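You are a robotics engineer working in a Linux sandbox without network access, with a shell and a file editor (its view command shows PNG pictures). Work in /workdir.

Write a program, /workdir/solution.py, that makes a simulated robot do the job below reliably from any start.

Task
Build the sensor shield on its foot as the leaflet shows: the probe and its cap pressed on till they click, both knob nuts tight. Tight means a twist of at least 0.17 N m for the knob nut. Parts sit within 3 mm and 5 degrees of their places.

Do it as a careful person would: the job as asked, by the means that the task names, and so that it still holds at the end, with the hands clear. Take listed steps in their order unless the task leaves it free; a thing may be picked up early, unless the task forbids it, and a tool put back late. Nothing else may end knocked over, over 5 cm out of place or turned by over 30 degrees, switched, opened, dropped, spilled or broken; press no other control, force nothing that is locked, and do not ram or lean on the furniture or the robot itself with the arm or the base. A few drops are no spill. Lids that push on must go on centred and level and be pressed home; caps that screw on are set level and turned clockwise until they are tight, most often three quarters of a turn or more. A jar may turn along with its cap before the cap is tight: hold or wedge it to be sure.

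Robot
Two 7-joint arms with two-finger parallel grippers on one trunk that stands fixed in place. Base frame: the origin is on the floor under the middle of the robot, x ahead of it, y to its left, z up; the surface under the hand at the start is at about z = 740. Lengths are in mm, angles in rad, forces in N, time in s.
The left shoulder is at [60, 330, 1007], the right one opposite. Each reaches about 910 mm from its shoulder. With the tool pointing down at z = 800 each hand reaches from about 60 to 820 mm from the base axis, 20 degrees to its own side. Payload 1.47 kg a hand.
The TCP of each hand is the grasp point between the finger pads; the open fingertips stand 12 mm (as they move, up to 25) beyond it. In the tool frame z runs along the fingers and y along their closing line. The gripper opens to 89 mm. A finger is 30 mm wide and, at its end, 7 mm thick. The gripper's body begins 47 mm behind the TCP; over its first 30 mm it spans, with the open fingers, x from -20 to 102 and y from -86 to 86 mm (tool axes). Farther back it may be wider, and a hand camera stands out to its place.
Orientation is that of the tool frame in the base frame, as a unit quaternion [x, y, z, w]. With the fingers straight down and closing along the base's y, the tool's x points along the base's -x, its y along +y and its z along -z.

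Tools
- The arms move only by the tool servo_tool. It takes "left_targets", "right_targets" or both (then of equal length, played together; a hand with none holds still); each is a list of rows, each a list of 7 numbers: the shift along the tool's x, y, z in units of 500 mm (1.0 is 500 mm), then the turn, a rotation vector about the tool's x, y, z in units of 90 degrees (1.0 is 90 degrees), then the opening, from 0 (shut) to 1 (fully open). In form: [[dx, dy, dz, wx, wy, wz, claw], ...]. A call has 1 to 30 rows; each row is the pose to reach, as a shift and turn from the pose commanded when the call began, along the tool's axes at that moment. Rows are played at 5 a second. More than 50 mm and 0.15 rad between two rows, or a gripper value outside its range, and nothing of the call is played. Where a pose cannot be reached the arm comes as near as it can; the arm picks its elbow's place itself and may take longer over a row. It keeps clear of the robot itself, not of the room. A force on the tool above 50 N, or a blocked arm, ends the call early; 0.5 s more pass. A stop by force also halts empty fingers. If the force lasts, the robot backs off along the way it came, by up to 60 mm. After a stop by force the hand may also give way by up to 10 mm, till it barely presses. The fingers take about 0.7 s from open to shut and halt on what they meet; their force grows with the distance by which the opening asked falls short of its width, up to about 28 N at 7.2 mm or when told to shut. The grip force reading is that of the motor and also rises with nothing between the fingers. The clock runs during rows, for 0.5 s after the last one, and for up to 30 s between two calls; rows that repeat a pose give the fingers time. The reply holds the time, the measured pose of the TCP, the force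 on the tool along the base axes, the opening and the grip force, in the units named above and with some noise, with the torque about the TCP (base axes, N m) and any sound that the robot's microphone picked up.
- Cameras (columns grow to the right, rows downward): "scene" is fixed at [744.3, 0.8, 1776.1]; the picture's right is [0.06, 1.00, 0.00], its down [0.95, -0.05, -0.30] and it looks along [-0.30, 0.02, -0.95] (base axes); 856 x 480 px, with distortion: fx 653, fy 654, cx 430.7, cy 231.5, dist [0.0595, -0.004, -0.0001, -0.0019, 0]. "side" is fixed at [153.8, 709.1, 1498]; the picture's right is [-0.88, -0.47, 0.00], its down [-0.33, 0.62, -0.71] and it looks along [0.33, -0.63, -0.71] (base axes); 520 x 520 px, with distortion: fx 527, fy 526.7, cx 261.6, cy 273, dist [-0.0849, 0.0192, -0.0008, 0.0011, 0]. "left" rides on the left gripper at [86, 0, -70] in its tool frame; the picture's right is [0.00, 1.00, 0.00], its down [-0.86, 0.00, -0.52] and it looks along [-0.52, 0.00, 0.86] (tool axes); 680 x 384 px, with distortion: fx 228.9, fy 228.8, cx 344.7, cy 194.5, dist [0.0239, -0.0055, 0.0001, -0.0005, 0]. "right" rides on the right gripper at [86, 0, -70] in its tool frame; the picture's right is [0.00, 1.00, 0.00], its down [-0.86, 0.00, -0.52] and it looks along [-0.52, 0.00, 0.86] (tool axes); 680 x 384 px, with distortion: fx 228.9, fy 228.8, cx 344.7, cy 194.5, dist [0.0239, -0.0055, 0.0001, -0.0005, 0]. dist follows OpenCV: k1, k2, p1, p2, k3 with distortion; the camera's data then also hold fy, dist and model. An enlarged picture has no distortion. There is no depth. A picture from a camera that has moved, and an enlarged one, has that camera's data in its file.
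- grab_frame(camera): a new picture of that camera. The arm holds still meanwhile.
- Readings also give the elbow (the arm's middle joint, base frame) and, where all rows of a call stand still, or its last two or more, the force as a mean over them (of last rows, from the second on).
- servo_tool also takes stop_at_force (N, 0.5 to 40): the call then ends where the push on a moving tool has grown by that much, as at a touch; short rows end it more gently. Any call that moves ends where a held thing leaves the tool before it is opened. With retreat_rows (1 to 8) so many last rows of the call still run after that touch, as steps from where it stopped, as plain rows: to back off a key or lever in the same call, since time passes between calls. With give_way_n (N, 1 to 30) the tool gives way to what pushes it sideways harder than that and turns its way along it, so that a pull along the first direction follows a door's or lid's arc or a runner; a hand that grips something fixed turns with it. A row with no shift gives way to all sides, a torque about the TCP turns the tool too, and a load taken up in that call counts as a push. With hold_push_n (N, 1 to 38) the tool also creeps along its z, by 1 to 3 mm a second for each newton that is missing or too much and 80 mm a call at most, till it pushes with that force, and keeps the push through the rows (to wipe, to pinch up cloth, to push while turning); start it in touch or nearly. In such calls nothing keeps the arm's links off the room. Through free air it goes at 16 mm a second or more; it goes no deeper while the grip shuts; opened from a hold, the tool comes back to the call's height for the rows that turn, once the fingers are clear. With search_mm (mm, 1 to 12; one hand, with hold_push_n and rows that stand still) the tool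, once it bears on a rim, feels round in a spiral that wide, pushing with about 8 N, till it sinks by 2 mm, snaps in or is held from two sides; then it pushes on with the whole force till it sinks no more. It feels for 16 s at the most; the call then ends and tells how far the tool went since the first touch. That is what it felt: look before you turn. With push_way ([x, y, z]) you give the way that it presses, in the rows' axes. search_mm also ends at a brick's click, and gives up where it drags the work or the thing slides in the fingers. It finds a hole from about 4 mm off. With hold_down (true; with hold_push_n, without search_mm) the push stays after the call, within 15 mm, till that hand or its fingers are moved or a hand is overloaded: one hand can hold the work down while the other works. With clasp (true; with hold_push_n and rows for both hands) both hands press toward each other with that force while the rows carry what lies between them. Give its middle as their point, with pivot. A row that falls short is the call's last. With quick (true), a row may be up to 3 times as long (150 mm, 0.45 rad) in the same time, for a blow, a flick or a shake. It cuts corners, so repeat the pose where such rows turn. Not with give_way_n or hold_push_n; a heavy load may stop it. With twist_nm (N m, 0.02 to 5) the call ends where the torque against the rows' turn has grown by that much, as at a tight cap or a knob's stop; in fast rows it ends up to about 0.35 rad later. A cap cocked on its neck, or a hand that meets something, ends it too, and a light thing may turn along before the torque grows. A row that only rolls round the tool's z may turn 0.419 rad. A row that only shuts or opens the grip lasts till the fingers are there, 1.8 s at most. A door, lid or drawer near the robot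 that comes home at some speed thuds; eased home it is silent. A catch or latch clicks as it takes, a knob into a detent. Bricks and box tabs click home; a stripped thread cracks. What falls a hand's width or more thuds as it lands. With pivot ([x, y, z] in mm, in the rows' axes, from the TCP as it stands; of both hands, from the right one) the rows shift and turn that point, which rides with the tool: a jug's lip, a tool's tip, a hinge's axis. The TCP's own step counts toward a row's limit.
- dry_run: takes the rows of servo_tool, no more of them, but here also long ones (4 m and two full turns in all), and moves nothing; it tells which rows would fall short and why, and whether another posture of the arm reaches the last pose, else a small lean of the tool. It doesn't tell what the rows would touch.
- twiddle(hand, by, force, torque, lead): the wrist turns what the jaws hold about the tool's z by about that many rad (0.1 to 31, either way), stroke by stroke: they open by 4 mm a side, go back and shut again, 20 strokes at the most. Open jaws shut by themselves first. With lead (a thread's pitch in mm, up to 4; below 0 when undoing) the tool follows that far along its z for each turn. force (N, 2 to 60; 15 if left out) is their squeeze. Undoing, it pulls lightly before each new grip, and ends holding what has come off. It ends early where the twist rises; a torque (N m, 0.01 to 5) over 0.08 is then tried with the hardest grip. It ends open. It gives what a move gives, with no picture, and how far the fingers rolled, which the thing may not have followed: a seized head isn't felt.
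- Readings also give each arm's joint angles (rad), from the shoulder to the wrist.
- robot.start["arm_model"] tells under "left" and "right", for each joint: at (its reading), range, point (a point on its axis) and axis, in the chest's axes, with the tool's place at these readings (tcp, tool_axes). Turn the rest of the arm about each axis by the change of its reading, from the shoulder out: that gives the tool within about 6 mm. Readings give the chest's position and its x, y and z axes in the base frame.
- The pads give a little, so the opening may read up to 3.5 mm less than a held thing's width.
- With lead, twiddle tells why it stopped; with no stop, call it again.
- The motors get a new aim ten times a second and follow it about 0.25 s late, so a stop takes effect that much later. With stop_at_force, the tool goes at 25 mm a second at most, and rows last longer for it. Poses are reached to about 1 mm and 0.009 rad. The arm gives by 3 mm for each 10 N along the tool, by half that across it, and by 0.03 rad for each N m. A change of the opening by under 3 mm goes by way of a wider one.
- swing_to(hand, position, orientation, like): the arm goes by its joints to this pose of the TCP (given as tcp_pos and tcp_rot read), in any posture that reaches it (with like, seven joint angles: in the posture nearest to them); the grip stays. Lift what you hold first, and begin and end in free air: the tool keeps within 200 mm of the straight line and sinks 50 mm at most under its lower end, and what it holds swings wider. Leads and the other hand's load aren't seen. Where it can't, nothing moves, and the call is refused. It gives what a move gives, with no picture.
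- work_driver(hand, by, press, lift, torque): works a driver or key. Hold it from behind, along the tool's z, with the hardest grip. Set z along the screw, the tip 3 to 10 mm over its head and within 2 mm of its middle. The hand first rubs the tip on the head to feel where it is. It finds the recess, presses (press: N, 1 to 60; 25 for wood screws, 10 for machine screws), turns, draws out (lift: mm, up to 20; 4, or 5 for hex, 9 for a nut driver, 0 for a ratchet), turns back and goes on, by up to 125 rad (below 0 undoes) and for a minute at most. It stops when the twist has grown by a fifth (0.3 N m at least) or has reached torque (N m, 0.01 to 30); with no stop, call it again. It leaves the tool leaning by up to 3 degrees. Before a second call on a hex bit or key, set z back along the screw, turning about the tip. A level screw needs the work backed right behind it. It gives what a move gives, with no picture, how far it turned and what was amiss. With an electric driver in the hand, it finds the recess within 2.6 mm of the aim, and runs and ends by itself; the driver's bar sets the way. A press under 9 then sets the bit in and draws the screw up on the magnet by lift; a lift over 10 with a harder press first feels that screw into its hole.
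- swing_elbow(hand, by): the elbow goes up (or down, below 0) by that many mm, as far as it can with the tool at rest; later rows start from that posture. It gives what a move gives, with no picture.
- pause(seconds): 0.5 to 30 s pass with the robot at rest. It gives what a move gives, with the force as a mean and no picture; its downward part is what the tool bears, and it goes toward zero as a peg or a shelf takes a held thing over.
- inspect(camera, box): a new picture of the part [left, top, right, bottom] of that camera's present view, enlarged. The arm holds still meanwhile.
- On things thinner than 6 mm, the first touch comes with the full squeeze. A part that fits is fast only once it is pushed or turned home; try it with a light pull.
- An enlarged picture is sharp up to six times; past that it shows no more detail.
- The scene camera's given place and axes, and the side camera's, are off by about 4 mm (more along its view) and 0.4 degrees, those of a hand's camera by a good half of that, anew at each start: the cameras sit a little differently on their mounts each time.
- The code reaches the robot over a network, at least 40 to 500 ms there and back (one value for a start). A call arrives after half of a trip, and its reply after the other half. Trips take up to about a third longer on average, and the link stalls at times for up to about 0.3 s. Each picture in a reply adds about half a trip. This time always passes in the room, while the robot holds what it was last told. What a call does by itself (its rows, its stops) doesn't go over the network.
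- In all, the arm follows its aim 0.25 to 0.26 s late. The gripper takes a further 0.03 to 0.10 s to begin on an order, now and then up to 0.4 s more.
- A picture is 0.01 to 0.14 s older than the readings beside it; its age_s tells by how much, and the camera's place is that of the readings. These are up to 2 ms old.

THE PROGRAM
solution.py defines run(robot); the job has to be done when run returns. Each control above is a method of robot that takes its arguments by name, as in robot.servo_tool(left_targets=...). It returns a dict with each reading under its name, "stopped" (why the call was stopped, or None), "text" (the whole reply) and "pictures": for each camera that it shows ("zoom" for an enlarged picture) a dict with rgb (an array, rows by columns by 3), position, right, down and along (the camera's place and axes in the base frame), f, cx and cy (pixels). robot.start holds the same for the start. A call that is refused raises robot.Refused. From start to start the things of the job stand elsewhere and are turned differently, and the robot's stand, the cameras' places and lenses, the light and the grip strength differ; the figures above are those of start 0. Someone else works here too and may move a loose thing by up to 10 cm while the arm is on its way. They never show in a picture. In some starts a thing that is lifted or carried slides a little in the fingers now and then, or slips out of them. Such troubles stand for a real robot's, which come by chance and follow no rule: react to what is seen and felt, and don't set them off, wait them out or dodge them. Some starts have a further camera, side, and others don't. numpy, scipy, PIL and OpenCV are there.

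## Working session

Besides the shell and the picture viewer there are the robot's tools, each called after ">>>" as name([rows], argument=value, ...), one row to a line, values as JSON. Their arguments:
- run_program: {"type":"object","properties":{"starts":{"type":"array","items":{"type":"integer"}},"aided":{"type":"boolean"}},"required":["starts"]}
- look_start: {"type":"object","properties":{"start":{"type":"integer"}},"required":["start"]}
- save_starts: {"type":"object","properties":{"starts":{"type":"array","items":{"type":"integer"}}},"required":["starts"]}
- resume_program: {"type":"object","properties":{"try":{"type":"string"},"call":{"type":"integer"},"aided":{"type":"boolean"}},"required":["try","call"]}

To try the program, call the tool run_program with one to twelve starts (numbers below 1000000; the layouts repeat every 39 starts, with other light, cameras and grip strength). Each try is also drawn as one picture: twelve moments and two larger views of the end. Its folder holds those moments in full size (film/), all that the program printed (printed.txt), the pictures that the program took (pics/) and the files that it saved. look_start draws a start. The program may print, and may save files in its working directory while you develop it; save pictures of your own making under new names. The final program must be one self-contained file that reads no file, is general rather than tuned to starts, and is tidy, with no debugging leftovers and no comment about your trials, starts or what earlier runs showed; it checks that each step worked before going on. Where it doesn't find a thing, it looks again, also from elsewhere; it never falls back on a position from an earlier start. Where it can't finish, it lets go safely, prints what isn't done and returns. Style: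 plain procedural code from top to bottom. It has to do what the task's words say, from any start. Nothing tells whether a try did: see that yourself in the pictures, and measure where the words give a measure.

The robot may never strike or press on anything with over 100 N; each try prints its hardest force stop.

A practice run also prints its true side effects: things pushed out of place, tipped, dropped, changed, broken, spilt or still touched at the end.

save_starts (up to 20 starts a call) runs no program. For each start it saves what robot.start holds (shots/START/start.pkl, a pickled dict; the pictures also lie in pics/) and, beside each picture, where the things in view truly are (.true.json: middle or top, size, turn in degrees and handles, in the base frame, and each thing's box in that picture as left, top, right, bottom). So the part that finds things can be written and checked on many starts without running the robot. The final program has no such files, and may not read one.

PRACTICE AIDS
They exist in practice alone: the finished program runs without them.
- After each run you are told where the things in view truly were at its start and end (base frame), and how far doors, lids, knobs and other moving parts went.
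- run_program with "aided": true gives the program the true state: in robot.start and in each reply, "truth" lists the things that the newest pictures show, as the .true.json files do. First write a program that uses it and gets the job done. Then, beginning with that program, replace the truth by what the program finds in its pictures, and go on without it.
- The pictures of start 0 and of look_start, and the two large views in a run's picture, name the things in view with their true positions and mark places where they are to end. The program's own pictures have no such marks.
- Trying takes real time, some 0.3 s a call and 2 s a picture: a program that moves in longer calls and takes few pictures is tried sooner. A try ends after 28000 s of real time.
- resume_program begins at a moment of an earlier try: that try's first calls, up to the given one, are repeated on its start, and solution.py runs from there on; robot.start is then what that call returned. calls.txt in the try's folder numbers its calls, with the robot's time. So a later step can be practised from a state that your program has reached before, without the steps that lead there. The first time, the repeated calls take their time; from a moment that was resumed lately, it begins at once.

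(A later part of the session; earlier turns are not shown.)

```bash
cd /workdir && sed -n 300,580p dev/p5_work.py; cat dev/dbg.py dev/off.py dev/ed.py dev/mk.sh
```

```text
        take_aim(hand, ahead * np.cross(side, UP) + aside * side)
        lower(hand, height, force)
        check_grip(hand)
        excess = height_over(hand) - arm["goal"]["entry"]
        if excess < -depth:
            return
        ray = middle(held_part(hand)) - view_from(hand, *tool(hand))["position"]
        arm["held"] = in_tool(moved(held_part(hand), np.r_[-ray / ray[2] * (excess - np.clip(excess, -3, 0.5)), 0, 0, 0]), *tool(hand))
        nudge(hand, 22 * UP)
        check_foot(hand, *tool(hand))
        glide(hand, *over_goal(hand, arm["goal"]["entry"] + 12))
    raise Trouble(f"the {arm['held']['kind']} does not go over the rod")


def yielding(hand, rise):
    """Move the tool up or down a little, and give way to what pushes it sideways; gives the upward force on it."""
    for shift in (rise, 0.0, 0.0, 0.0):
        force = np.array(world[hand + "_wrist_force"]) * [1, 1, 0]
        if shift or np.linalg.norm(force) > 2.0:
            nudge(hand, 0.3 * (force - np.clip(force, -0.4, 0.4)) + shift * UP, rest=2)
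    return world[hand + "_wrist_force"][2]


def push_home(hand, clicks):
    """Push straight down till so many catches have clicked, then ease off without pulling; tells whether they hold."""
    force = world[hand + "_wrist_force"][2]
    for _ in range(28):
        if force < (3 if world["clicks"] >= clicks else 20):
            force = yielding(hand, -1.0)
    for _ in range(16):
        if force > 5:
            force = yielding(hand, 1.2)
    return world["clicks"] >= clicks


def feel_down(hand):
    """Let the held part find its way down to its seat under a light push; tells whether it got near."""
    for _ in range(3):
        if height_over(hand) > 3.5:
            lower(hand, 2, 4, 1.0)
    if height_over(hand) > 3.5 and world["clicks"] < 1:
        slide(hand, rest=4, hold_push_n=12, search_mm=3, push_way=(-tool(hand)[1][2]).tolist())
    for _ in range(8):
        if height_over(hand) > 3.5 and yielding(hand, -1.2) > 7:
            break
    check_grip(hand)
    return height_over(hand) < 5


def press_on(hand):
    """Press the held part on till it clicks."""
    arm, clicks = world[hand], len(world["built"])
    side = tool(hand)[1][:, 1]
    for ahead, aside in TRIES[:6]:
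        take_aim(hand, ahead * np.cross(side, UP) + aside * side)
        if feel_down(hand) and (push_home(hand, clicks) or push_home(hand, clicks)):
            return
        lower(hand, ROD_TOP + MAT_Z + 20 - arm["goal"]["base"][2], 25)
        check_foot(hand, *tool(hand))
        glide(hand, *over_goal(hand, arm["goal"]["entry"] + 12))
    raise Trouble(f"the {arm['held']['kind']} does not click home")


def thread_on(hand):
    """Lower the held part over the rods as far as the hand has room."""
    arm = world[hand]

    def lowest():
        way = way_to_put(arm["held"], dict(arm["goal"], **{"may fall": np.inf}), height_map())
        return way["put place"][2] - over_goal(hand, 0)[0][2] if way else arm["goal"]["may fall"]

    peck(hand, max(lowest(), arm["goal"]["entry"] - 11), 7, 10)
    for _ in range(3):
        if height_over(hand) > lowest() + 1.5:
            lower(hand, lowest(), 8, 4.0)
    if height_over(hand) > arm["goal"]["may fall"] + 4:
        raise Trouble(f"the {arm['held']['kind']} sticks on the rod")


def twiddle(hand, angle):
    reply = call("twiddle", hand=hand, by=angle, force=15.0, torque=0.07 if angle > 0 else 0.4, lead=float(np.sign(angle)))
    world[hand]["aim"] = reading(hand)
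    world[hand]["claw"] = 0.0 if holds(hand) else opening(hand) / FULL_OPENING
    return reply


def screw_on(hand):
    """Set the held nut on its rod and run it down to the roof; one that binds or does not take comes off again."""
    arm, rolled = world[hand], 0.0
    peck(hand, arm["goal"]["entry"] - 7, 1.8, 7)
    for _ in range(6):
        reply = twiddle(hand, 22.0)
        rolled += reply.get("fingers rolled", 0.0)
        if "twist" in (reply["stopped"] or "") and rolled > 20:
            return
        if reply["stopped"] or rolled > 65:
            break
    for _ in range(4):
        if twiddle(hand, -22.0)["stopped"] or holds(hand):
            break
    raise Trouble("the nut does not run down")


def set_down(hand):
    check_grip(hand)
    lower(hand, -3, 3)


def let_go(hand):
    """Open the fingers a little and go straight up, clear of everything."""
    arm = world[hand]
    width = (grip_width(arm["held"]) if arm["held"] else opening(hand)) + RELEASE
    slide(hand, width=max(width, opening(hand)), rest=1)
    arm["held"] = arm["goal"] = None
    nudge(hand, UP * max(20.0, 25 - headroom(height_map()[1], hand_points(round(width)), *tool(hand))), step=30)


def shows_in_place(hand, goal):
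    view = look_at(hand, middle(goal), radius(goal["kind"]) + 20)
    seen = fit(view, goal, level_moves(2) + [[0, 0, 2.5, 0, 0, 0]])
    apart = np.linalg.norm(project(view, middle(seen)) - project(view, middle(goal))) * pixel_size(view, middle(goal))
    return seen["score"] > 0.25 and apart < 2.5


def sits_right(hand, goal):
    """Whether a picture, from here or else from further up, shows a part in its place."""
    if shows_in_place(hand, goal):
        return True
    slide(hand, width=FULL_OPENING)
    check_foot(hand, *tool(hand))
    return shows_in_place(hand, world["built"][-1])


def put(hand, goal):
    arm = world[hand]
    arm["goal"] = goal
    if goal["how"] == "rest":
        travel(hand, *over_goal(hand, 15))
    else:
        check_foot(hand, *over_goal(hand, max(goal["entry"], MAT_Z + ROD_TOP - goal["base"][2]) + 20))
        glide(hand, *over_goal(hand, goal["entry"] + 12))
    {"press": press_on, "thread": thread_on, "screw": screw_on, "rest": set_down}[goal["how"]](hand)
    goal = arm["goal"]
    world["parts" if goal["how"] == "rest" else "built"].append(goal)
    let_go(hand)
    if goal["how"] != "rest" and not sits_right(hand, goal):
        take_stock(survey(overview_and_details))
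        if tally(goal["kind"]) > KIT[goal["kind"]]:
            world["built"].pop()
            raise Trouble(f"the {goal['kind']} has fallen off")
        world["unseen"].append(goal["kind"])


def rest_for(hand):
    """Poses on free spots in which the hand can set down what it holds, the best first."""
    part, maps = held_part(hand), height_map()
    ways = [way_to_put(world[hand]["held"], goal, maps) for spot in free_spots(part)
            for stand in (1, 0, -1) for goal in rests(part["kind"], spot, stand)]
    ways = sorted(filter(None, ways), key=lambda way: way["put cost"])
    return (way["goal"] for way in ways if posture(hand, way["put place"], way["put axes"]) is not None)


def free_hand(hand):
    """Set down what a hand still holds, on a free spot or else where it is, and lift the hand clear."""
    if holds(hand):
        nudge(hand, UP * max(0.0, MAT_Z + ROD_TOP + 15 - bottom(held_part(hand))), step=20)
        for goal in itertools.islice(rest_for(hand), 0, 9, 3):
            try:
                return put(hand, goal)
            except Trouble as trouble:
                print(f"Setting the {goal['kind']} down another way: {trouble}.")
            if not holds(hand):
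                break
    if holds(hand):
        nudge(hand, UP * (TABLE_Z - bottom(held_part(hand))), stop_at_force=4, step=15)
    if not world[hand]["parked"]:
        let_go(hand)


def do_step(index):
    """Bring one part to its place, by way of a free spot if need be."""
    for _ in range(8):
        if len(world["built"]) > index + 1:
            return
        name, goals = steps(world["built"][0])[index]
        move = line_up(goals)
        try:
            pick_up(move)
            put(move["hand"], move["goal"])
        except Trouble as trouble:
            print(f"Trying {name} again: {trouble}.")
            world["failed"].append((move["place"], move["axes"]))
            where = tool(move["hand"])[0]
            free_hand(move["hand"])
            search_for(move["part"]["kind"], move["hand"], where)
    if len(world["built"]) <= index + 1:
        raise Trouble(f"{name} does not get to its place")


# ---------------------------------------------------------------- going over what is built

def come_over(index, height, width):
    """Bring a hand, fingers down and across the rods' line, to a height over a part on the foot; gives the hand."""
    place, yaw = world["built"][index]["base"] + height * UP, bearing(world["built"][0]["axes"][:, 0])
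    for hand, skew, half in itertools.product(sorted(HANDS, key=lambda hand: world[hand]["parked"]), (0, 30, -30), (0, 180)):
        poses = [(place + rise * UP, attitude(yaw + skew + half - spin)) for rise, spin in ((30, 0), (-25, 0), (-25, 80))]
        if all(posture(hand, *pose) is not None for pose in poses):
            make_way_for(hand)
            check_foot(hand, *poses[0])
            place = world["built"][index]["base"] + height * UP
            glide(hand, place, poses[0][1], width)
            settle(hand, place, poses[0][1], 0.5)
            return hand
    raise Trouble(f"no hand reaches the {world['built'][index]['kind']}")


def turn_nut(hand, angle, **options):
    """Turn the held nut clockwise, pushing down so that the foot stays put; gives the reply."""
    rows = [[0, 0, 0, 0, 0, row * 0.04, 0] for row in [0] * 7 + list(range(1, int(angle / (0.04 * np.pi / 2)) + 1))]
    reply = call("servo_tool", **{hand + "_targets": rows}, hold_push_n=12, **options)
    world[hand]["aim"] = reading(hand)
    return reply


def tighten(index):
    """Turn a nut that is run down till the wrist feels more than the twist asked for, and then a little more."""
    for twist in (0.26, 0.26, 0.24, 0.22, 0.21, 0.2):
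        hand = come_over(index, GRIPS["nut"][3] + fingertip(GRIPS["nut"][2]) + 20, GRIPS["nut"][2] + 10)
        nudge(hand, -20 * UP, stop_at_force=5)
        world[hand]["held"] = in_tool(world["built"][index], *tool(hand))
        try:
            slide(hand, width=0)
            check_grip(hand)
            tight = "torque" in (turn_nut(hand, 1.15, twist_nm=twist)["stopped"] or "")
            if tight:
                turn_nut(hand, 0.2)
                return
        finally:
            let_go(hand)
    raise Trouble("a nut does not come tight")


def with_retries(action, *arguments):
    for _ in range(2):
        try:
            return action(*arguments)
        except Trouble as trouble:
            print(f"Trying again: {trouble}.")
    return action(*arguments)


def run(robot):
    begin(robot)
    undone = [name for name, _ in steps(standing("foot", np.zeros(3)))] + ["the tightening of the nuts"]
    try:
        with_retries(get_bearings)
        for index in range(len(undone) - 1):
            with_retries(do_step, index)
            undone.pop(0)
        for index in (-1, -2, -1, -2):
            with_retries(tighten, index)
        undone.pop(0)
    except Trouble as trouble:
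        print(f"Stopped: {trouble}.")
    try:
        for hand in HANDS:
            free_hand(hand)
            park(hand)
    except Trouble as trouble:
        print(f"While clearing the hands: {trouble}.")
    if world["clicks"] < 2:
        undone.append("the clicks of the probe and its cap")
    for kind in world["unseen"]:
        print(f"A {kind} was put on, but no picture showed it in its place.")
    print("Not done: " + ", ".join(undone) + "." if undone else "The sensor shield is built.")


# ==== development only
import pickle as _pk, time as _tm, traceback as _tb, sys as _sys
_LOG=[];_CK=[];_T0=_tm.time();np.set_printoptions(suppress=True,precision=2,linewidth=200)
def say(*a):
    with open('o.txt','a') as f: print(*a,file=f)
def _short(s): return s.split('; the commanded')[0].replace('the force on the tool changed by as much as was asked','FORCE').replace('stopped in ','').replace(' (left hand)','').replace(' (right hand)','')
_call=call;_NOW=[0,0];_TR=[None]
def call(control,**k):
    try: r=_call(control,**k)
    except Trouble as e: _NOW[1]+=1;say('   !!',e);raise
    _NOW[0]=r.get('time',_NOW[0]);_NOW[1]+=1;_TR[0]=r.get('truth')
    if control!='inspect' and (r.get('stopped') or r.get('heard') or control in('twiddle','pause') or 'hold_push_n' in k):
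        h=k.get('hand') or [x for x in HANDS if x+'_targets' in k or not world[x]['parked'] and control=='pause'][0]
        ex={a:b for a,b in r.items() if not a.startswith(HANDS+('chest','stop')) and a not in('pictures','text','time','truth')}
        f=_sys._getframe(1);ch=[]
        while f and len(ch)<3:
            if f.f_code.co_name not in('g','slide','nudge'): ch.append(f.f_code.co_name)
            f=f.f_back
        say('   >','<'.join(ch),_NOW,tool(h)[0].round(1),'F',r.get(h+'_wrist_force'),'T',r.get(h+'_torque'),'w',opening(h),_short(r.get('stopped') or ''),str(ex).replace('the '+h+' tool went since the first touch','went'))
    return r
_enlarge=enlarge
def enlarge(hand,box):
    v=_enlarge(hand,box)
    f=_sys._getframe(1)
    while f.f_code.co_name in('look_at','g'): f=f.f_back
    pic={k:x for k,x in v['picture'].items() if k!='rgb'}
    _LOG.append(dict(pic=pic,jpg=cv2.imencode('.jpg',v['rgb'],[1,97])[1],tag=f.f_code.co_name,hand=hand,width=opening(hand),held=world[hand]['held'],time=_NOW[0],call=_NOW[1],
       mount=world[hand]['mount'],bias=world[hand]['bias'],built=list(world.get('built',[])),parts=list(world.get('parts',[])),truth=_TR[0]))
    return v
def _wrap(name,show):
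    f=globals()[name]
    def g(*a,**k):
        c0=_NOW[1]
        try: r=f(*a,**k)
        except Trouble as e: say(' TROUBLE in',name,_NOW,e);raise
        _NOW.append(_NOW[1]-c0)
        try: t=show(r,*a,**k)
        except Exception as e: t='show failed '+repr(e)
        del _NOW[2:]
        if t is not None: say(f'{name} t{_NOW[0]:.0f} c{_NOW[1]} v{len(_LOG)-1}',t)
        return r
    globals()[name]=g
def _p(p): return 'None' if not p else f"{p['kind']}{'' if upright(p) else 'L%.0f'%bearing(p['axes'][:,2])} {middle(p).round(1)} {p.get('rating',p.get('score',0)):.2f}"
def _att(a): return f"yaw {bearing(np.cross(a[:,1],UP)):.0f} tilt {np.degrees(np.arctan2(a[2,0],-a[2,2])):.0f}"
def _keep():
    import copy
    keep={k:copy.deepcopy(x) for k,x in world.items() if k not in('robot','pictures','mat','ground','text','truth')}
    for k in ('mat','ground'):
        if k in world: keep[k]=cv2.imencode('.png',world[k].astype(np.uint16))[1]
    keep['lens']={h:{k:x for k,x in world['pictures'][h].items() if k not in('rgb','edges','materials')} for h in HANDS}
    return keep
def _dump():
    _pk.dump(dict(log=_LOG,world=_keep(),ck=_CK),open('log.pkl','wb'));say('real',round(_tm.time()-_T0),'sim',_NOW)
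def _ck(): _CK.append((_NOW[1],_keep()));return f'checkpoint {len(_CK)-1} built {len(world["built"])} real {_tm.time()-_T0:.0f}'
def _miss(h,p,a): return f"{(tool(h)[0]-p).round(1)} {(1000*turn_between(a,tool(h)[1])).round()} n{_NOW[2]}"
_wrap('calibrate',lambda r,h,V,f:f"{h} {len(V)} mount {world[h]['mount']} foot {r['base']} {bearing(r['axes'][:,0]):.2f}")
_wrap('take_stock',lambda r,V:f'{len(world["parts"])}: '+' | '.join(_p(p) for p in sorted(world['parts'],key=lambda p:p['kind'])))
_wrap('get_bearings',lambda r:_ck())
_wrap('do_step',lambda r,g:_ck()+'\n')
_wrap('look_closely',lambda r,m:f"{_p(m['part'])} -> {_p(r)} n{len(world['parts'])}")
_wrap('line_up',lambda m,g:f"{m['hand']} {_p(m['part'])} way {np.array(m['way']).round()} -> {m['goal']['how']} {_att(m['put axes'])} cost {m['total']:.1f}")
_settle=settle
def settle(h,p,a,w):
    global nudge
    n0=nudge;tr=[(tool(h)[0]-p).round(1)]
    def nudge(*x,**k): r=n0(*x,**k);tr.append((tool(h)[0]-p).round(1));return r
    try: _settle(h,p,a,w)
    finally: nudge=n0
    say('settle',w,(1000*turn_between(a,tool(h)[1])).round(),' '.join(str(t.tolist()).replace(' ','') for t in tr))
_wrap('pick_up',lambda r,m:f"w {opening(m['hand'])} held {world[m['hand']]['held']['base'].round(1)}")
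for _n in ('thread_on','press_on','screw_on','set_down','peck'): _wrap(_n,lambda r,h,*a:f"off {(held_part(h)['base']-world[h]['goal']['base']).round(1)} F {world[h+'_wrist_force']} w {opening(h)}")
_wrap('seen_in_hand',lambda r,v,h,s:f" d {(middle(r)-middle(h)).round(1)} rot {np.degrees(turn_between(h['axes'],r['axes'])).round(1)} score {r['score']:.2f} offset {world[v['hand']]['offset']}")
_wrap('shift_foot',lambda r,o,n,a:f" {(n-o)[:2]} {a:.2f} -> {world['built'][0]['base'][:2]} {bearing(world['built'][0]['axes'][:,0]):.1f}")
_wrap('follow_rods',lambda r,v,x:None if r else 'FAILED')
_wrap('sits_right',lambda r,h,g:r)
_wrap('shows_in_place',lambda r,h,g:None if r else 'NOT SEEN')
_wrap('find_tower',lambda r,h:'')
_wrap('tighten',lambda r,i:f"{i}")
_wrap('feel_down',lambda r,h:f"{r} h {height_over(h):.1f} F {world[h+'_wrist_force']}")
_wrap('yielding',lambda r,h,x:f"{x:.1f} F {world[h+'_wrist_force']} T {world[h+'_torque']} {tool(h)[0].round(1)}")
def _room(h,way):
    H=height_map()[1];P=riding_points(h);return min(headroom(H,P,*forward(h,j)[:2]) for j in way[1:])
def _odd(r,h,g,m):
    room=_room(h,r[1]);arch=abs(r[1][12]-(r[1][0]+r[1][24])/2).max()
    if room<15 or arch>.1 or not m: return f"{h} rise {r[0]} fall {r[2]} room {room:.0f} arch {arch:.2f} may {m} from {joint_angles(h)} to {g}"
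_wrap('route',_odd)
_swing=swing
def swing(h,p,a,j):
    j0=joint_angles(h);r=_swing(h,p,a,j)
    if not r or abs(joint_angles(h)-j).max()>.45: say('   swing',r,'from',j0,'like',j,'got',joint_angles(h))
    return r
_wrap('push_home',lambda r,h,c:f"{r} clicks {world['clicks']} F {world[h+'_wrist_force']} z {tool(h)[0]}")
_wrap('come_over',lambda r,i,h,w:f"{r} {i}")
_run=run;_RES=[]
def run(robot):
    try:
        if robot.start['time']<1:
            _run(robot)
            return
        _NOW[1],W=_pk.load(open(_RES[0]+'/log.pkl','rb'))['ck'][_RES[1]]
        world.update(W,robot=robot);world['mat']=cv2.imdecode(W['mat'],-1)>0;world['ground']=cv2.imdecode(W['ground'],-1).astype(np.float32)
        world['pictures']={h:dict(W['lens'][h],rgb=np.zeros((384,680,3),np.uint8)) for h in HANDS}
        for h in HANDS: world[h].setdefault('goal',None)
        for p in world['parts']+world['built']: p.setdefault('rating',1.0)
        for i in range(len(world['built'])-1,_RES[2]): do_step(i)
        for h in HANDS: free_hand(h);park(h)
    except Exception: say(_tb.format_exc());print('EXC')
    finally: _dump()
# offline helpers
import pickle,glob,sys,json,types,time,os
for f in sorted(glob.glob('/workdir/dev/p[0-9]_*.py')): exec(compile(open(f).read(),f,'exec'))
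sys.path.insert(0,'/workdir/dev');from mont import mont
np.set_printoptions(suppress=True,precision=2,linewidth=170)
def truth(s):
    T={}
    for f in glob.glob(f'/workdir/shots/{s%39}/pics/*.true.json'):
        for t in json.load(open(f))['things']: T[(t['name'],tuple(t['centre']))]=t
    return list(T.values())
def setup(s):
    rb=types.SimpleNamespace(start=pickle.load(open(f'/workdir/shots/{s%39}/start.pkl','rb')));begin(rb)
def draw(view,parts,scale=1,label=True):
    im=cv2.resize(np.ascontiguousarray(view['rgb'][...,::-1]),None,fx=scale,fy=scale,interpolation=cv2.INTER_CUBIC)
    for p in parts:
        uv=(project(view,outline(p,view['position'])[0])+.5)*scale-.5
        for u in uv: cv2.circle(im,(int(round(u[0]*4)),int(round(u[1]*4))),3,(0,0,255),-1,shift=2)
        if label and len(uv): cv2.putText(im,f"{p['kind'][:3]}{'' if upright(p) else 'L'} {p.get('rating',p.get('score',0)):.2f}",(int(uv[:,0].mean())-25,int(uv[:,1].max())+14),0,.5,(255,255,0),1,cv2.LINE_AA)
    return im
def load(run):
    D=pickle.load(open(run+'/log.pkl','rb'));s=int(run.rstrip('/').split('start')[1]);setup(s)
    for k,x in D['world'].items():
        if k in('mat','ground'): x=cv2.imdecode(x,-1);x=x>0 if k=='mat' else x.astype(np.float32)
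        world[k]=x
    V=[]
    for e in D['log']:
        pic=dict(e['pic'],rgb=cv2.imdecode(e['jpg'],1));pic.setdefault('opening',e['width']);pic.pop('edges',None);pic.pop('materials',None)
        v=mounted(e['hand'],pic);v.update({k:e[k] for k in e if k not in('pic','jpg','parts')});v['known']=e['parts'];V.append(v)
    return V
def restore(run,i):
    D=pickle.load(open(run+'/log.pkl','rb'));setup(int(run.split('start')[1]));W=D['ck'][i][1]
    world.update(W);world['mat']=cv2.imdecode(W['mat'],-1)>0;world['ground']=cv2.imdecode(W['ground'],-1).astype(np.float32)
    world['pictures']={h:dict(W['lens'][h],rgb=np.zeros((384,680,3),np.uint8)) for h in HANDS}
def edit(name,*pairs):
    p='/workdir/dev/'+name;s=open(p).read()
    for a,b in pairs:
        assert s.count(a)==1,(name,a,s.count(a));s=s.replace(a,b)
    open(p,'w').write(s)
def between(name,a,b):
    s=open('/workdir/dev/'+name).read();i=s.index(a);return s[i:s.index(b,i+1)] if b else s[i:]
#!/bin/bash
cd /workdir; cat dev/p[0-9]_*.py dev/dbg.py "$@" > solution.py; python -c "import solution"
```

```bash
cd /workdir && cat dev/t_plan.py dev/t14.py dev/t10.py; for s in $(seq 0 38); do f=$(ls -d runs/*start$s 2>/dev/null | while read d; do [ -f $d/o.txt ] && grep -q '^take_stock' $d/o.txt && echo $d; done | tail -1); [ -n "$f" ] && echo "$f $(grep -m1 '^take_stock' $f/o.txt | python3 -c "
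import sys,re
l=sys.stdin.read();P=re.findall(r'(\w+?)(L-?\d+)? \[([^\]]*)\] (\d\.\d+)',l)
from collections import Counter
print(len(P),dict(Counter(p[0][:3] for p in P)),'low:',[(p[0]+p[1],p[2].split(),p[3]) for p in P if float(p[3])<.3],'nuts:',[p[1] or 'up' for p in P if p[0]=='nut'])")"; done
```

```text
exec(open('/workdir/dev/off.py').read())
def P(p): return f"{p['kind']}{'' if upright(p) else 'L%.0f'%bearing(p['axes'][:,2])} {middle(p)[:2].round()}"
def simulate(verbose):
    world['failed']=[];bad=[];nrel=0;worst=0
    for name,goals in steps(world['built'][0]):
        for hop in range(5):
            t=time.time();c=[p for p in world['parts'] if p['kind']==goals[0]['kind']];m=next_move(c,goals)
            if not m:
                bad.append((name,[P(p) for p in c]));world['parts']=[p for p in world['parts'] if not c or p is not c[0]];world['built'].append(goals[0]);break
            pa=m['put axes'];worst=max(worst,m['total'])
            if verbose or m['total']>6 or m['goal']['how']=='rest':
                print(f"  {name}: {P(m['part'])} {m['hand']} way {np.array(m['way']).round()} bite {bite(m['held']):.0f} -> {m['goal']['how']} {P(m['goal'])} yaw {bearing(np.cross(pa[:,1],UP)):.0f} tilt {np.degrees(np.arctan2(pa[2,0],-pa[2,2])):.0f} short {m['put place'][2]-tool_pose(m['held'],m['goal'])[0][2]:.0f} cost {m['total']:.1f} {time.time()-t:.1f}s")
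            world['parts']=[p for p in world['parts'] if p is not m['part']]
            h=m['hand'];world[h+'_joint angles']=m[h];world[h]['parked']=False;world[HANDS[1-HANDS.index(h)]]['parked']=True
            if m['goal']['how']=='rest': world['parts'].append({k:m['goal'][k] for k in('kind','base','axes','rating')});nrel+=1
            else: world['built'].append(m['goal']);break
    return bad,nrel
if __name__=='__main__':
  for run in sys.argv[2:]:
    V=load(run);sv=[v for v in V if v['tag']=='overview'][:6];world['built']=world['built'][:1];map_ground(sv);take_stock(sv)
    t=time.time();print(run,len(world['parts']));print(simulate(int(sys.argv[1])),f'{time.time()-t:.0f}s')
exec(open('/workdir/dev/off.py').read())
ims=[]
for a in sys.argv[1:]:
    run,xy=a.split(':');xy=np.array(eval(xy),float);V=load('runs/'+run);restore('runs/'+run,0)
    sv=[v for v in V if v['tag']=='overview']
    P=np.r_[xy,750]
    v=min((v for v in sv if in_sight(v,P[None])[0]),key=lambda v:np.linalg.norm(project(v,P)-[v['cx'],v['cy']]))
    g=np.mgrid[-70:70:.44,-70:70:.44].transpose(1,2,0)[:315,:315];pts=np.dstack([xy[0]-g[...,0],xy[1]-g[...,1],np.full(g.shape[:2],748.)])
    im=sample(v['rgb'],project(v,pts))[...,::-1].copy()
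    H=world['ground'].copy()
    for p in world['parts']+world['built']: paint(H,p)
    h=H[cells(pts)];hm=cv2.applyColorMap(np.clip((h-735)*2.6,0,255).astype(np.uint8),cv2.COLORMAP_TURBO)
    cv2.putText(im,a[4:],(3,14),0,.45,(0,255,255),1);ims.append(np.vstack([im,hm]))
ims+=[ims[0]*0]*(-len(ims)%4)
cv2.imwrite('m.png',np.vstack([np.hstack(ims[i:i+4]) for i in range(0,len(ims),4)]))
# montage with known loose parts drawn
exec(open('/workdir/dev/off.py').read())
ims=[]
for a in sys.argv[1:]:
    run,sel=a.split(':');V=load('runs/'+run)
    for i in map(int,sel.split(',')):
        v=V[i];ps=[p for p in v['known'] if in_sight(v,middle(p)[None])[0]]
        if v['held']: ps.append(in_room(v['held'],*v['tool']))
        im=draw(v,ps,1,True);cv2.putText(im,f"{run[4:]} {i} {v['tag']}",(5,20),0,.7,(0,255,255),2);ims.append(cv2.resize(im,(422,238),interpolation=cv2.INTER_AREA))
ims+=[ims[0]*0]*(-len(ims)%3)
cv2.imwrite('m.png',np.vstack([np.hstack(ims[i:i+3]) for i in range(0,len(ims),3)]))
runs/014_start0 19 {'cap': 1, 'nut': 2, 'pro': 1, 'rin': 4, 'roo': 1, 'spa': 10} low: [] nuts: ['up', 'L93']
runs/018_start1 19 {'cap': 1, 'nut': 2, 'pro': 1, 'rin': 4, 'roo': 1, 'spa': 10} low: [] nuts: ['up', 'up']
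runs/018_start2 20 {'cap': 1, 'nut': 2, 'pro': 1, 'rin': 4, 'roo': 1, 'spa': 11} low: [('probe', ['391.7', '270.8', '763.5'], '0.28'), ('spacerL2', ['359.9', '-565.1', '747.'], '0.17')] nuts: ['up', 'up']
runs/016_start3 19 {'cap': 1, 'nut': 2, 'pro': 1, 'rin': 4, 'roo': 1, 'spa': 10} low: [] nuts: ['up', 'up']
runs/016_start4 19 {'cap': 1, 'nut': 2, 'pro': 1, 'rin': 4, 'roo': 1, 'spa': 10} low: [('probeL180', ['326.8', '412.3', '748.'], '0.23')] nuts: ['up', 'up']
runs/019_start5 19 {'cap': 1, 'nut': 2, 'pro': 1, 'rin': 4, 'roo': 1, 'spa': 10} low: [('nut', ['407.7', '-292.5', '749.'], '0.23'), ('nut', ['437.7', '80.2', '760.'], '0.20'), ('spacer', ['661.8', '126.5', '759.'], '0.29')] nuts: ['up', 'up']
runs/018_start6 19 {'cap': 1, 'nut': 2, 'pro': 1, 'rin': 4, 'roo': 1, 'spa': 10} low: [('spacerL7', ['266.1', '69.7', '747.'], '0.29')] nuts: ['up', 'up']
runs/019_start7 19 {'cap': 1, 'nut': 2, 'pro': 1, 'rin': 4, 'roo': 1, 'spa': 10} low: [('probe', ['325.9', '-108.6', '763.5'], '0.27')] nuts: ['up', 'L163']
runs/020_start8 19 {'cap': 1, 'nut': 2, 'pro': 1, 'rin': 4, 'roo': 1, 'spa': 10} low: [('nut', ['331.4', '-237.2', '749.'], '0.26')] nuts: ['up', 'up']
runs/020_start9 19 {'cap': 1, 'nut': 2, 'pro': 1, 'rin': 4, 'roo': 1, 'spa': 10} low: [('nut', ['391.2', '-452.5', '749.'], '0.29')] nuts: ['up', 'up']
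runs/018_start10 20 {'cap': 1, 'nut': 2, 'pro': 1, 'rin': 4, 'roo': 1, 'spa': 11} low: [('spacerL2', ['408.5', '-563.9', '747.'], '0.17')] nuts: ['up', 'up']
runs/018_start11 19 {'cap': 1, 'nut': 2, 'pro': 1, 'rin': 4, 'roo': 1, 'spa': 10} low: [] nuts: ['up', 'up']
runs/021_start12 19 {'cap': 1, 'nut': 2, 'pro': 1, 'rin': 4, 'roo': 1, 'spa': 10} low: [] nuts: ['up', 'L-124']
runs/019_start13 19 {'cap': 1, 'nut': 2, 'pro': 1, 'rin': 4, 'roo': 1, 'spa': 10} low: [] nuts: ['up', 'up']
runs/016_start14 19 {'cap': 1, 'nut': 1, 'pro': 1, 'rin': 4, 'roo': 1, 'spa': 11} low: [('probeL-177', ['326.9', '217.4', '748.'], '0.24'), ('spacerL162', ['324.7', '-147.6', '747.'], '0.27'), ('spacerL4', ['679.8', '-7.6', '747.'], '0.28'), ('spacerL13', ['326.3', '-89.2', '747.'], '0.22')] nuts: ['up']
runs/019_start15 19 {'cap': 1, 'nut': 2, 'pro': 1, 'rin': 4, 'roo': 1, 'spa': 10} low: [] nuts: ['up', 'up']
runs/018_start16 19 {'cap': 1, 'nut': 2, 'pro': 1, 'rin': 4, 'roo': 1, 'spa': 10} low: [('nutL178', ['277.5', '-16.3', '751.4'], '0.28')] nuts: ['up', 'L178']
runs/018_start17 19 {'cap': 1, 'nut': 1, 'pro': 1, 'rin': 4, 'roo': 1, 'spa': 11} low: [] nuts: ['up']
runs/018_start18 20 {'cap': 1, 'nut': 2, 'pro': 1, 'rin': 4, 'roo': 1, 'spa': 11} low: [('probeL-178', ['427.', '-134.2', '748.'], '0.26'), ('spacerL0', ['408.8', '-565.', '747.'], '0.17')] nuts: ['up', 'L175']
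runs/019_start19 19 {'cap': 1, 'nut': 2, 'pro': 1, 'rin': 4, 'roo': 1, 'spa': 10} low: [('probeL180', ['226.8', '73.9', '748.'], '0.29')] nuts: ['up', 'up']
runs/019_start20 19 {'cap': 1, 'nut': 2, 'pro': 1, 'rin': 4, 'roo': 1, 'spa': 10} low: [] nuts: ['up', 'up']
runs/014_start21 19 {'cap': 1, 'nut': 2, 'pro': 1, 'rin': 4, 'roo': 1, 'spa': 10} low: [] nuts: ['up', 'up']
runs/019_start22 19 {'cap': 1, 'nut': 2, 'pro': 1, 'rin': 4, 'roo': 1, 'spa': 10} low: [('nutL40', ['736.5', '-280.9', '751.4'], '0.28')] nuts: ['up', 'L40']
runs/019_start23 19 {'cap': 1, 'nut': 2, 'pro': 1, 'rin': 4, 'roo': 1, 'spa': 10} low: [] nuts: ['up', 'L-91']
runs/018_start24 19 {'cap': 1, 'nut': 2, 'pro': 1, 'rin': 4, 'roo': 1, 'spa': 10} low: [('nutL-41', ['371.', '-346.9', '751.4'], '0.28'), ('probeL178', ['324.5', '-17.', '748.'], '0.24'), ('spacerL85', ['640.3', '-338.8', '747.'], '0.26')] nuts: ['up', 'L-41']
runs/019_start25 19 {'cap': 1, 'nut': 2, 'pro': 1, 'rin': 4, 'roo': 1, 'spa': 10} low: [] nuts: ['up', 'L132']
runs/020_start26 19 {'cap': 1, 'nut': 2, 'pro': 1, 'rin': 4, 'roo': 1, 'spa': 10} low: [('probe', ['377.7', '-60.9', '763.5'], '0.29')] nuts: ['up', 'up']
runs/021_start27 19 {'cap': 1, 'nut': 2, 'pro': 1, 'rin': 4, 'roo': 1, 'spa': 10} low: [('probe', ['557.1', '-0.3', '774.5'], '0.20')] nuts: ['up', 'up']
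runs/021_start28 19 {'cap': 1, 'nut': 2, 'pro': 1, 'rin': 4, 'roo': 1, 'spa': 10} low: [] nuts: ['up', 'up']
runs/021_start29 19 {'cap': 1, 'nut': 2, 'pro': 1, 'rin': 4, 'roo': 1, 'spa': 10} low: [('probe', ['713.4', '-26.', '774.5'], '0.21')] nuts: ['up', 'up']
runs/020_start30 19 {'cap': 1, 'nut': 2, 'pro': 1, 'rin': 4, 'roo': 1, 'spa': 10} low: [] nuts: ['L180', 'L-77']
runs/021_start31 19 {'cap': 1, 'nut': 2, 'pro': 1, 'rin': 4, 'roo': 1, 'spa': 10} low: [('nutL-172', ['736.1', '-308.7', '751.4'], '0.28')] nuts: ['up', 'L-172']
runs/021_start32 19 {'cap': 1, 'nut': 2, 'pro': 1, 'rin': 4, 'roo': 1, 'spa': 10} low: [] nuts: ['up', 'up']
runs/020_start35 19 {'cap': 1, 'nut': 2, 'pro': 1, 'rin': 4, 'roo': 1, 'spa': 10} low: [('nutL174', ['682.7', '-284.1', '751.4'], '0.22')] nuts: ['up', 'L174']
runs/018_start37 19 {'cap': 1, 'nut': 2, 'pro': 1, 'rin': 4, 'roo': 1, 'spa': 10} low: [] nuts: ['up', 'up']
runs/020_start38 19 {'cap': 1, 'nut': 2, 'pro': 1, 'rin': 4, 'roo': 1, 'spa': 10} low: [] nuts: ['up', 'L175']
```

```bash
cd /workdir && python dev/t14.py 018_start24:640,-339 018_start6:289,-143 020_start35:683,-285 016_start14:680,-8 && cp m.png m1.png; grep -n "look_closely" runs/020_start35/o.txt | grep nut | cut -c1-150; grep -n "look_closely" runs/018_start6/o.txt | tail -3 | cut -c1-150; grep -m1 '^take_stock' runs/018_start6/o.txt | tr '|' '\n' | awk '{printf "%s;", $0}' | tr -s ' '; echo;  grep -m1 '^take_stock' runs/018_start24/o.txt | tr '|' '\n' | awk '{printf "%s;", $0}' | tr -s ' '
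```

```text
309:look_closely t832 c633 v130 nut [ 700.7 -200.5  749. ] 0.54 -> nut [ 699.6 -199.6  749. ] 0.47 n2
326:look_closely t1028 c657 v135 nutL174 [ 682.7 -284.1  751.4] 0.22 -> None n0
330:look_closely t1230 c725 v166 nutL171 [ 682.8 -283.9  751.4] 0.17 -> nutL146 [ 684.1 -283.4  751.4] 0.18 n1
337:look_closely t1304 c759 v178 nutL-180 [ 683.9 -284.3  751.3] 0.25 -> None n0
340:look_closely t1429 c802 v197 nutL170 [ 683.1 -285.3  751.4] 0.35 -> None n0
342:look_closely t1500 c829 v210 nutL-175 [ 683.9 -284.3  751.4] 0.32 -> None n0
344:look_closely t1569 c855 v221 nutL172 [ 683.3 -285.3  751.4] 0.27 -> None n0
346:look_closely t1642 c881 v232 nutL175 [ 684.2 -284.9  751.4] 0.27 -> None n0
348:look_closely t1714 c907 v245 nutL-173 [ 683.3 -284.3  751.4] 0.29 -> None n1
350:look_closely t1783 c932 v255 nutL169 [ 683.5 -285.1  751.4] 0.33 -> None n0
352:look_closely t1855 c960 v268 nutL-178 [ 684.2 -284.3  751.4] 0.24 -> None n0
355:look_closely t1990 c1006 v288 nutL170 [ 683.1 -285.2  751.4] 0.33 -> None n0
360:look_closely t2089 c1038 v303 nutL178 [ 685.  -284.7  751.4] 0.20 -> None n0
362:look_closely t2155 c1065 v315 nutL173 [ 683.6 -285.3  751.4] 0.27 -> None n0
364:look_closely t2222 c1092 v327 nutL177 [ 684.1 -284.7  751.4] 0.26 -> None n0
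366:look_closely t2286 c1116 v338 nutL-178 [ 684.6 -284.7  751.4] 0.27 -> None n0
368:look_closely t2354 c1140 v348 nutL170 [ 683.2 -285.   751.4] 0.34 -> None n0
370:look_closely t2429 c1168 v361 nutL-177 [ 684.2 -284.1  751.4] 0.23 -> None n1
373:look_closely t2558 c1214 v380 nutL174 [ 684.3 -284.8  751.4] 0.24 -> None n0
375:look_closely t2624 c1238 v391 nutL-177 [ 683.1 -284.9  751.4] 0.30 -> None n0
377:look_closely t2690 c1265 v404 nutL170 [ 683.8 -285.3  751.4] 0.32 -> None n0
379:look_closely t2759 c1293 v416 nutL-180 [ 684.2 -284.4  751.4] 0.25 -> None n0
381:look_closely t2822 c1316 v426 nutL-179 [ 683.7 -284.5  751.3] 0.26 -> None n0
385:look_closely t2888 c1340 v435 nutL168 [ 683.3 -285.   751.4] 0.35 -> None n0
387:look_closely t2955 c1366 v447 nutL-176 [ 684.2 -284.4  751.4] 0.32 -> None n0
389:look_closely t3020 c1392 v458 nutL175 [ 682.8 -285.1  751.4] 0.25 -> None n0
391:look_closely t3086 c1418 v469 nutL175 [ 683.8 -284.7  751.4] 0.26 -> None n0
393:look_closely t3153 c1443 v481 nutL-175 [ 683.7 -284.3  751.4] 0.28 -> None n0
395:look_closely t3231 c1471 v494 nutL165 [ 683.5 -285.2  751.4] 0.35 -> None n0
397:look_closely t3299 c1498 v506 nutL-178 [ 684.4 -284.2  751.4] 0.24 -> None n0
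400:look_closely t3432 c1543 v525 nutL172 [ 683.3 -285.2  751.4] 0.33 -> None n0
402:look_closely t3499 c1569 v537 nutL-175 [ 684.9 -284.3  751.4] 0.21 -> None n0
404:look_closely t3566 c1597 v548 nutL168 [ 684.3 -285.2  751.4] 0.29 -> None n0
406:look_closely t3634 c1624 v559 nutL177 [ 683.9 -284.4  751.4] 0.23 -> None n0
207:look_closely t562 c419 v91 ring [386.1 435.1 763. ] 0.47 -> ring [386.5 435.8 763. ] 0.49 n6
221:look_closely t598 c448 v96 spacer [ 554.3 -271.9  759. ] 0.42 -> spacer [ 553.8 -272.3  759. ] 0.62 n5
237:look_closely t741 c510 v118 spacerL54 [ 288.7 -142.8  747. ] 0.43 -> spacerL54 [ 289.3 -142.8  747. ] 0.55 n4
take_stock t78 c39 v17 19: cap [279.8 36.2 754. ] 0.54 ; nut [386.4 -73.6 760. ] 0.54 ; nut [597.1 -28.3 760. ] 0.54 ; probe [442.2 300.6 774.5] 0.41 ; ring [536.2 434.9 763. ] 0.48 ; ring [536.2 284.9 763. ] 0.48 ; ring [326.5 278.1 763. ] 0.47 ; ring [386.1 435.1 763. ] 0.47 ; roof [501. -36.6 763.8] 0.47 ; spacer [278.8 -2.8 748. ] 0.56 ; spacer [272.1 111.3 748. ] 0.52 ; spacer [ 467.2 -293.7 748. ] 0.50 ; spacer [377.7 -31.9 759. ] 0.48 ; spacer [ 332.2 -272.4 759. ] 0.47 ; spacer [497. 200.8 759. ] 0.45 ; spacer [578. 92.8 759. ] 0.46 ; spacer [ 554.3 -271.9 759. ] 0.42 ; spacerL54 [ 289.2 -143.7 747. ] 0.36 ; spacerL7 [266.1 69.7 747. ] 0.29;
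take_stock t87 c39 v17 19: cap [356.9 -93.3 765. ] 0.54 ; nut [ 706.5 -173.7 749. ] 0.54 ; nutL-41 [ 371. -346.9 751.4] 0.28 ; probeL178 [324.5 -17. 748. ] 0.24 ; ring [584.2 385.2 763. ] 0.49 ; ring [584.2 234.9 763. ] 0.49 ; ring [434. 235.6 763. ] 0.46 ; ring [434. 384.9 763. ] 0.39 ; roof [ 578.9 -100.1 763.8] 0.47 ; spacer [ 488.8 -102.8 759. ] 0.58 ; spacer [ 323.8 -145.3 748. ] 0.57 ; spacer [487.9 -66.8 759. ] 0.55 ; spacer [ 333.1 -238.9 748. ] 0.52 ; spacer [ 501. -320.9 759. ] 0.49 ; spacer [ 435.9 -111.1 759. ] 0.48 ; spacer [ 383.9 -149.1 759. ] 0.47 ; spacer [ 321. -276. 748.] 0.42 ; spacer [ 336. -203. 748.] 0.37 ; spacerL85 [ 640.3 -338.8 747. ] 0.26;
```

View /workdir/m1.png

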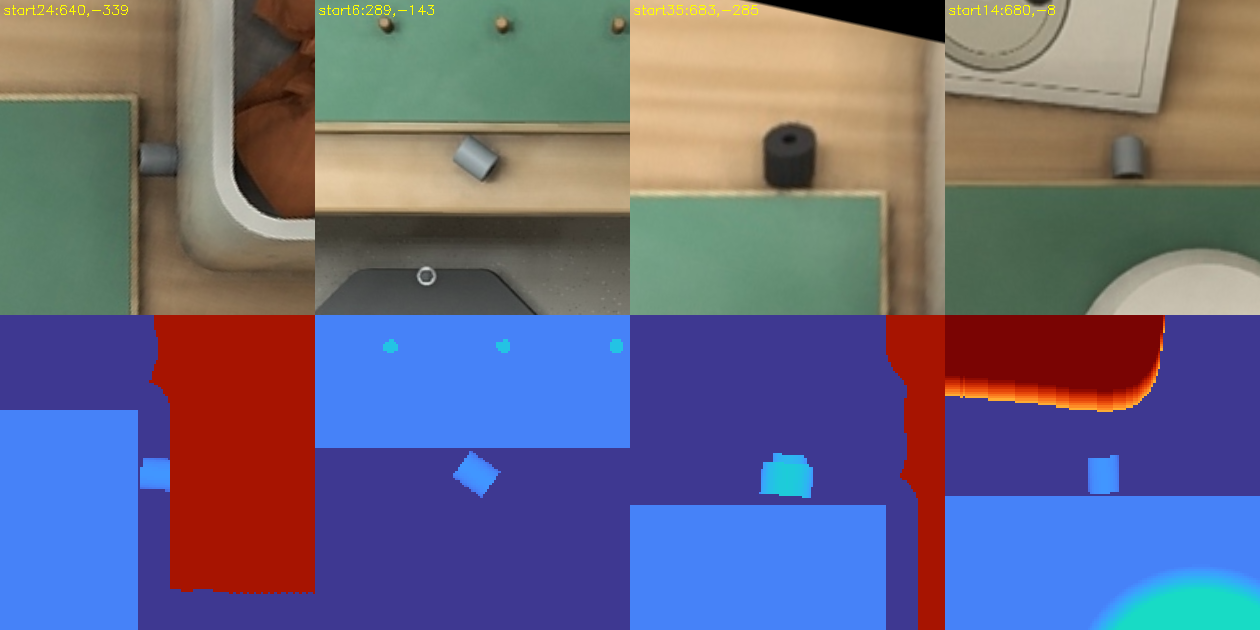

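```bash
cd /workdir && for s in 8 26; do n=$(grep -n "TROUBLE in peck" runs/020_start$s/o.txt | head -1 | cut -d: -f1); l=$(head -$n runs/020_start$s/o.txt | grep -n "^line_up" | tail -1 | cut -d: -f1); sed -n "$l,${n}p" runs/020_start$s/o.txt | grep -v "^settle\|shift_foot" | cut -c1-170 | head -24; echo; done; grep -h "^line_up" runs/020_*/o.txt | grep "spacer" | grep thread | sed 's/.*way \[\([^]]*\)\].*thread yaw [-0-9]* tilt \([-0-9]*\).*/\2/' | sort -n | uniq -c
```

```text
line_up t674 c391 v80 left spacer [ 685.3 -166.1  748. ] 0.65 way [  0 -30   0  10] -> thread yaw 90 tilt -30 cost 3.5
seen_in_hand t684 c397 v81  d [-1.  -0.1  0.5] rot [-0. -0.  0.] score 0.57 offset [-0.2   0.71  1.36]
pick_up t686 c398 v81 w 14.1 held [13.4 -0.1 29.8]
   !! swing_to was refused: it found no way there; nothing moved
seen_in_hand t708 c409 v83  d [-0.8  0.1 -1.3] rot [ 0. -0.  0.] score 0.68 offset [-0.19  1.02  1.08]
   > lower<peck<thread_on [713.2, 412] [529.7 104.6 898.8] F [-0.1, 0.2, 0.9] T [0.01, 0.02, 0.0] w 12.6 row 8: FORCE {}
seen_in_hand t728 c419 v85  d [ 0.1 -0.   0.2] rot [-0.  0. -0.] score 0.66 offset [-0.03  1.26  1.26]
   > lower<peck<thread_on [736.9, 425] [529.9 104.4 899.2] F [-0.2, 0.2, 1.6] T [0.03, -0.01, 0.0] w 12.6 row 8: FORCE {}
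seen_in_hand t752 c432 v87  d [-0.3  0.  -0.4] rot [ 0.  -2.5 -0. ] score 0.56 offset [-0.2   0.88  1.29]
   > lower<peck<thread_on [764.2, 442] [529.7 107.3 898.5] F [-0.2, -0.1, 0.6] T [0.01, 0.02, 0.0] w 12.6 row 8: FORCE {}
seen_in_hand t769 c447 v89  d [0. 0. 0.] rot [-0. -0. -0.] score 0.56 offset [-0.37  1.02  1.13]
   > lower<peck<thread_on [776.2, 452] [529.9 104.9 898.4] F [-0.6, -0.6, 0.7] T [0.01, 0.02, -0.02] w 12.6 row 9: FORCE {}
seen_in_hand t781 c457 v91  d [-0. -0. -0.] rot [-0. -0.  0.] score 0.58 offset [-0.26  0.92  1.54]
   > lower<peck<thread_on [787.2, 461] [528.  106.7 898.7] F [0.4, -0.3, 0.1] T [0.0, 0.02, 0.02] w 12.6 row 8: FORCE {}
seen_in_hand t793 c467 v93  d [-0. -0.  0.] rot [-0. -0. -0.] score 0.59 offset [0.02 0.82 1.42]
   > lower<peck<thread_on [797.1, 469] [531.  106.2 898.6] F [0.6, -0.3, -0.1] T [-0.01, 0.01, 0.02] w 12.6 row 8: FORCE {}
seen_in_hand t802 c474 v95  d [-0.  0. -0.] rot [0. 0. 0.] score 0.59 offset [-0.47  0.81  1.43]
   > lower<peck<thread_on [812.2, 482] [530.  108.7 898.6] F [0.5, 0.3, 0.9] T [0.0, 0.03, -0.02] w 12.6 row 8: FORCE {}
seen_in_hand t817 c487 v97  d [ 0. -0.  0.] rot [-0.  0. -0.] score 0.57 offset [-0.27  1.03  1.35]
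   > lower<peck<thread_on [829.5, 497] [529.9 104.4 898.5] F [-0.2, -0.4, 0.3] T [0.01, 0.01, -0.01] w 12.6 row 9: FORCE {}
 TROUBLE in peck [844.4, 503] the spacer does not go over the rod

line_up t772 c543 v112 right spacer [ 591.3 -396.8  748. ] 0.67 way [285 -30   0  10] -> thread yaw -90 tilt -30 cost 3.4
seen_in_hand t780 c548 v113  d [-1.   0.2  0.5] rot [-0.  0. -0.] score 0.58 offset [ 0.93 -0.09  1.33]
pick_up t781 c549 v113 w 12.8 held [13.5  0.2 29.5]
   !! swing_to was refused: it found no way there; nothing moved
seen_in_hand t794 c558 v115  d [ 0.1 -0.   0.1] rot [ 0.  0. -0.] score 0.57 offset [0.72 0.15 0.91]
   > lower<peck<thread_on [803.3, 568] [581.2 -13.5 900.4] F [-0.2, 0.3, 0.6] T [-0.01, 0.01, -0.01] w 12.8 row 8: FORCE {}
   !! swing_to was refused: it found no way there; nothing moved
   !! swing_to was refused: it found no way there; nothing moved
seen_in_hand t816 c579 v117  d [ 0.  -0.   0.1] rot [ 0.  0. -0.] score 0.58 offset [0.55 0.21 0.96]
   > lower<peck<thread_on [822.0, 584] [580.9 -13.3 900.8] F [0.3, 0.0, 0.6] T [0.01, 0.02, -0.03] w 12.8 row 9: FORCE {}
   !! swing_to was refused: it found no way there; nothing moved
   !! swing_to was refused: it found no way there; nothing moved
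seen_in_hand t835 c595 v119  d [-0.1 -0.1 -0.2] rot [0. 0. 0.] score 0.54 offset [ 0.68 -0.07  1.28]
   > lower<peck<thread_on [839.4, 598] [581.2 -15.  900.2] F [-0.3, -0.1, 0.1] T [-0.04, -0.02, 0.02] w 12.8 row 9: FORCE {}
   !! swing_to was refused: it found no way there; nothing moved
   !! swing_to was refused: it found no way there; nothing moved
seen_in_hand t852 c609 v121  d [ 0. -0.  0.] rot [-0. -0. -0.] score 0.57 offset [1.02 0.1  1.05]
   > lower<peck<thread_on [862.2, 619] [580.7 -11.8 900.3] F [-0.1, 0.0, 0.8] T [0.01, -0.03, 0.03] w 12.8 row 9: FORCE {}
   !! swing_to was refused: it found no way there; nothing moved
   !! swing_to was refused: it found no way there; nothing moved
seen_in_hand t875 c630 v123  d [0.  0.  0.1] rot [0. 0. 0.] score 0.54 offset [ 0.66 -0.06  1.25]
   > lower<peck<thread_on [878.7, 632] [582.6 -12.9 900.4] F [-0.1, 0.2, 0.4] T [0.01, 0.01, 0.0] w 12.8 row 9: FORCE {}
   !! swing_to was refused: it found no way there; nothing moved
   !! swing_to was refused: it found no way there; nothing moved

      2 -30
      5 -20
      4 -10
     86 0
     10 10
      7 20
      4 80
      8 90
```

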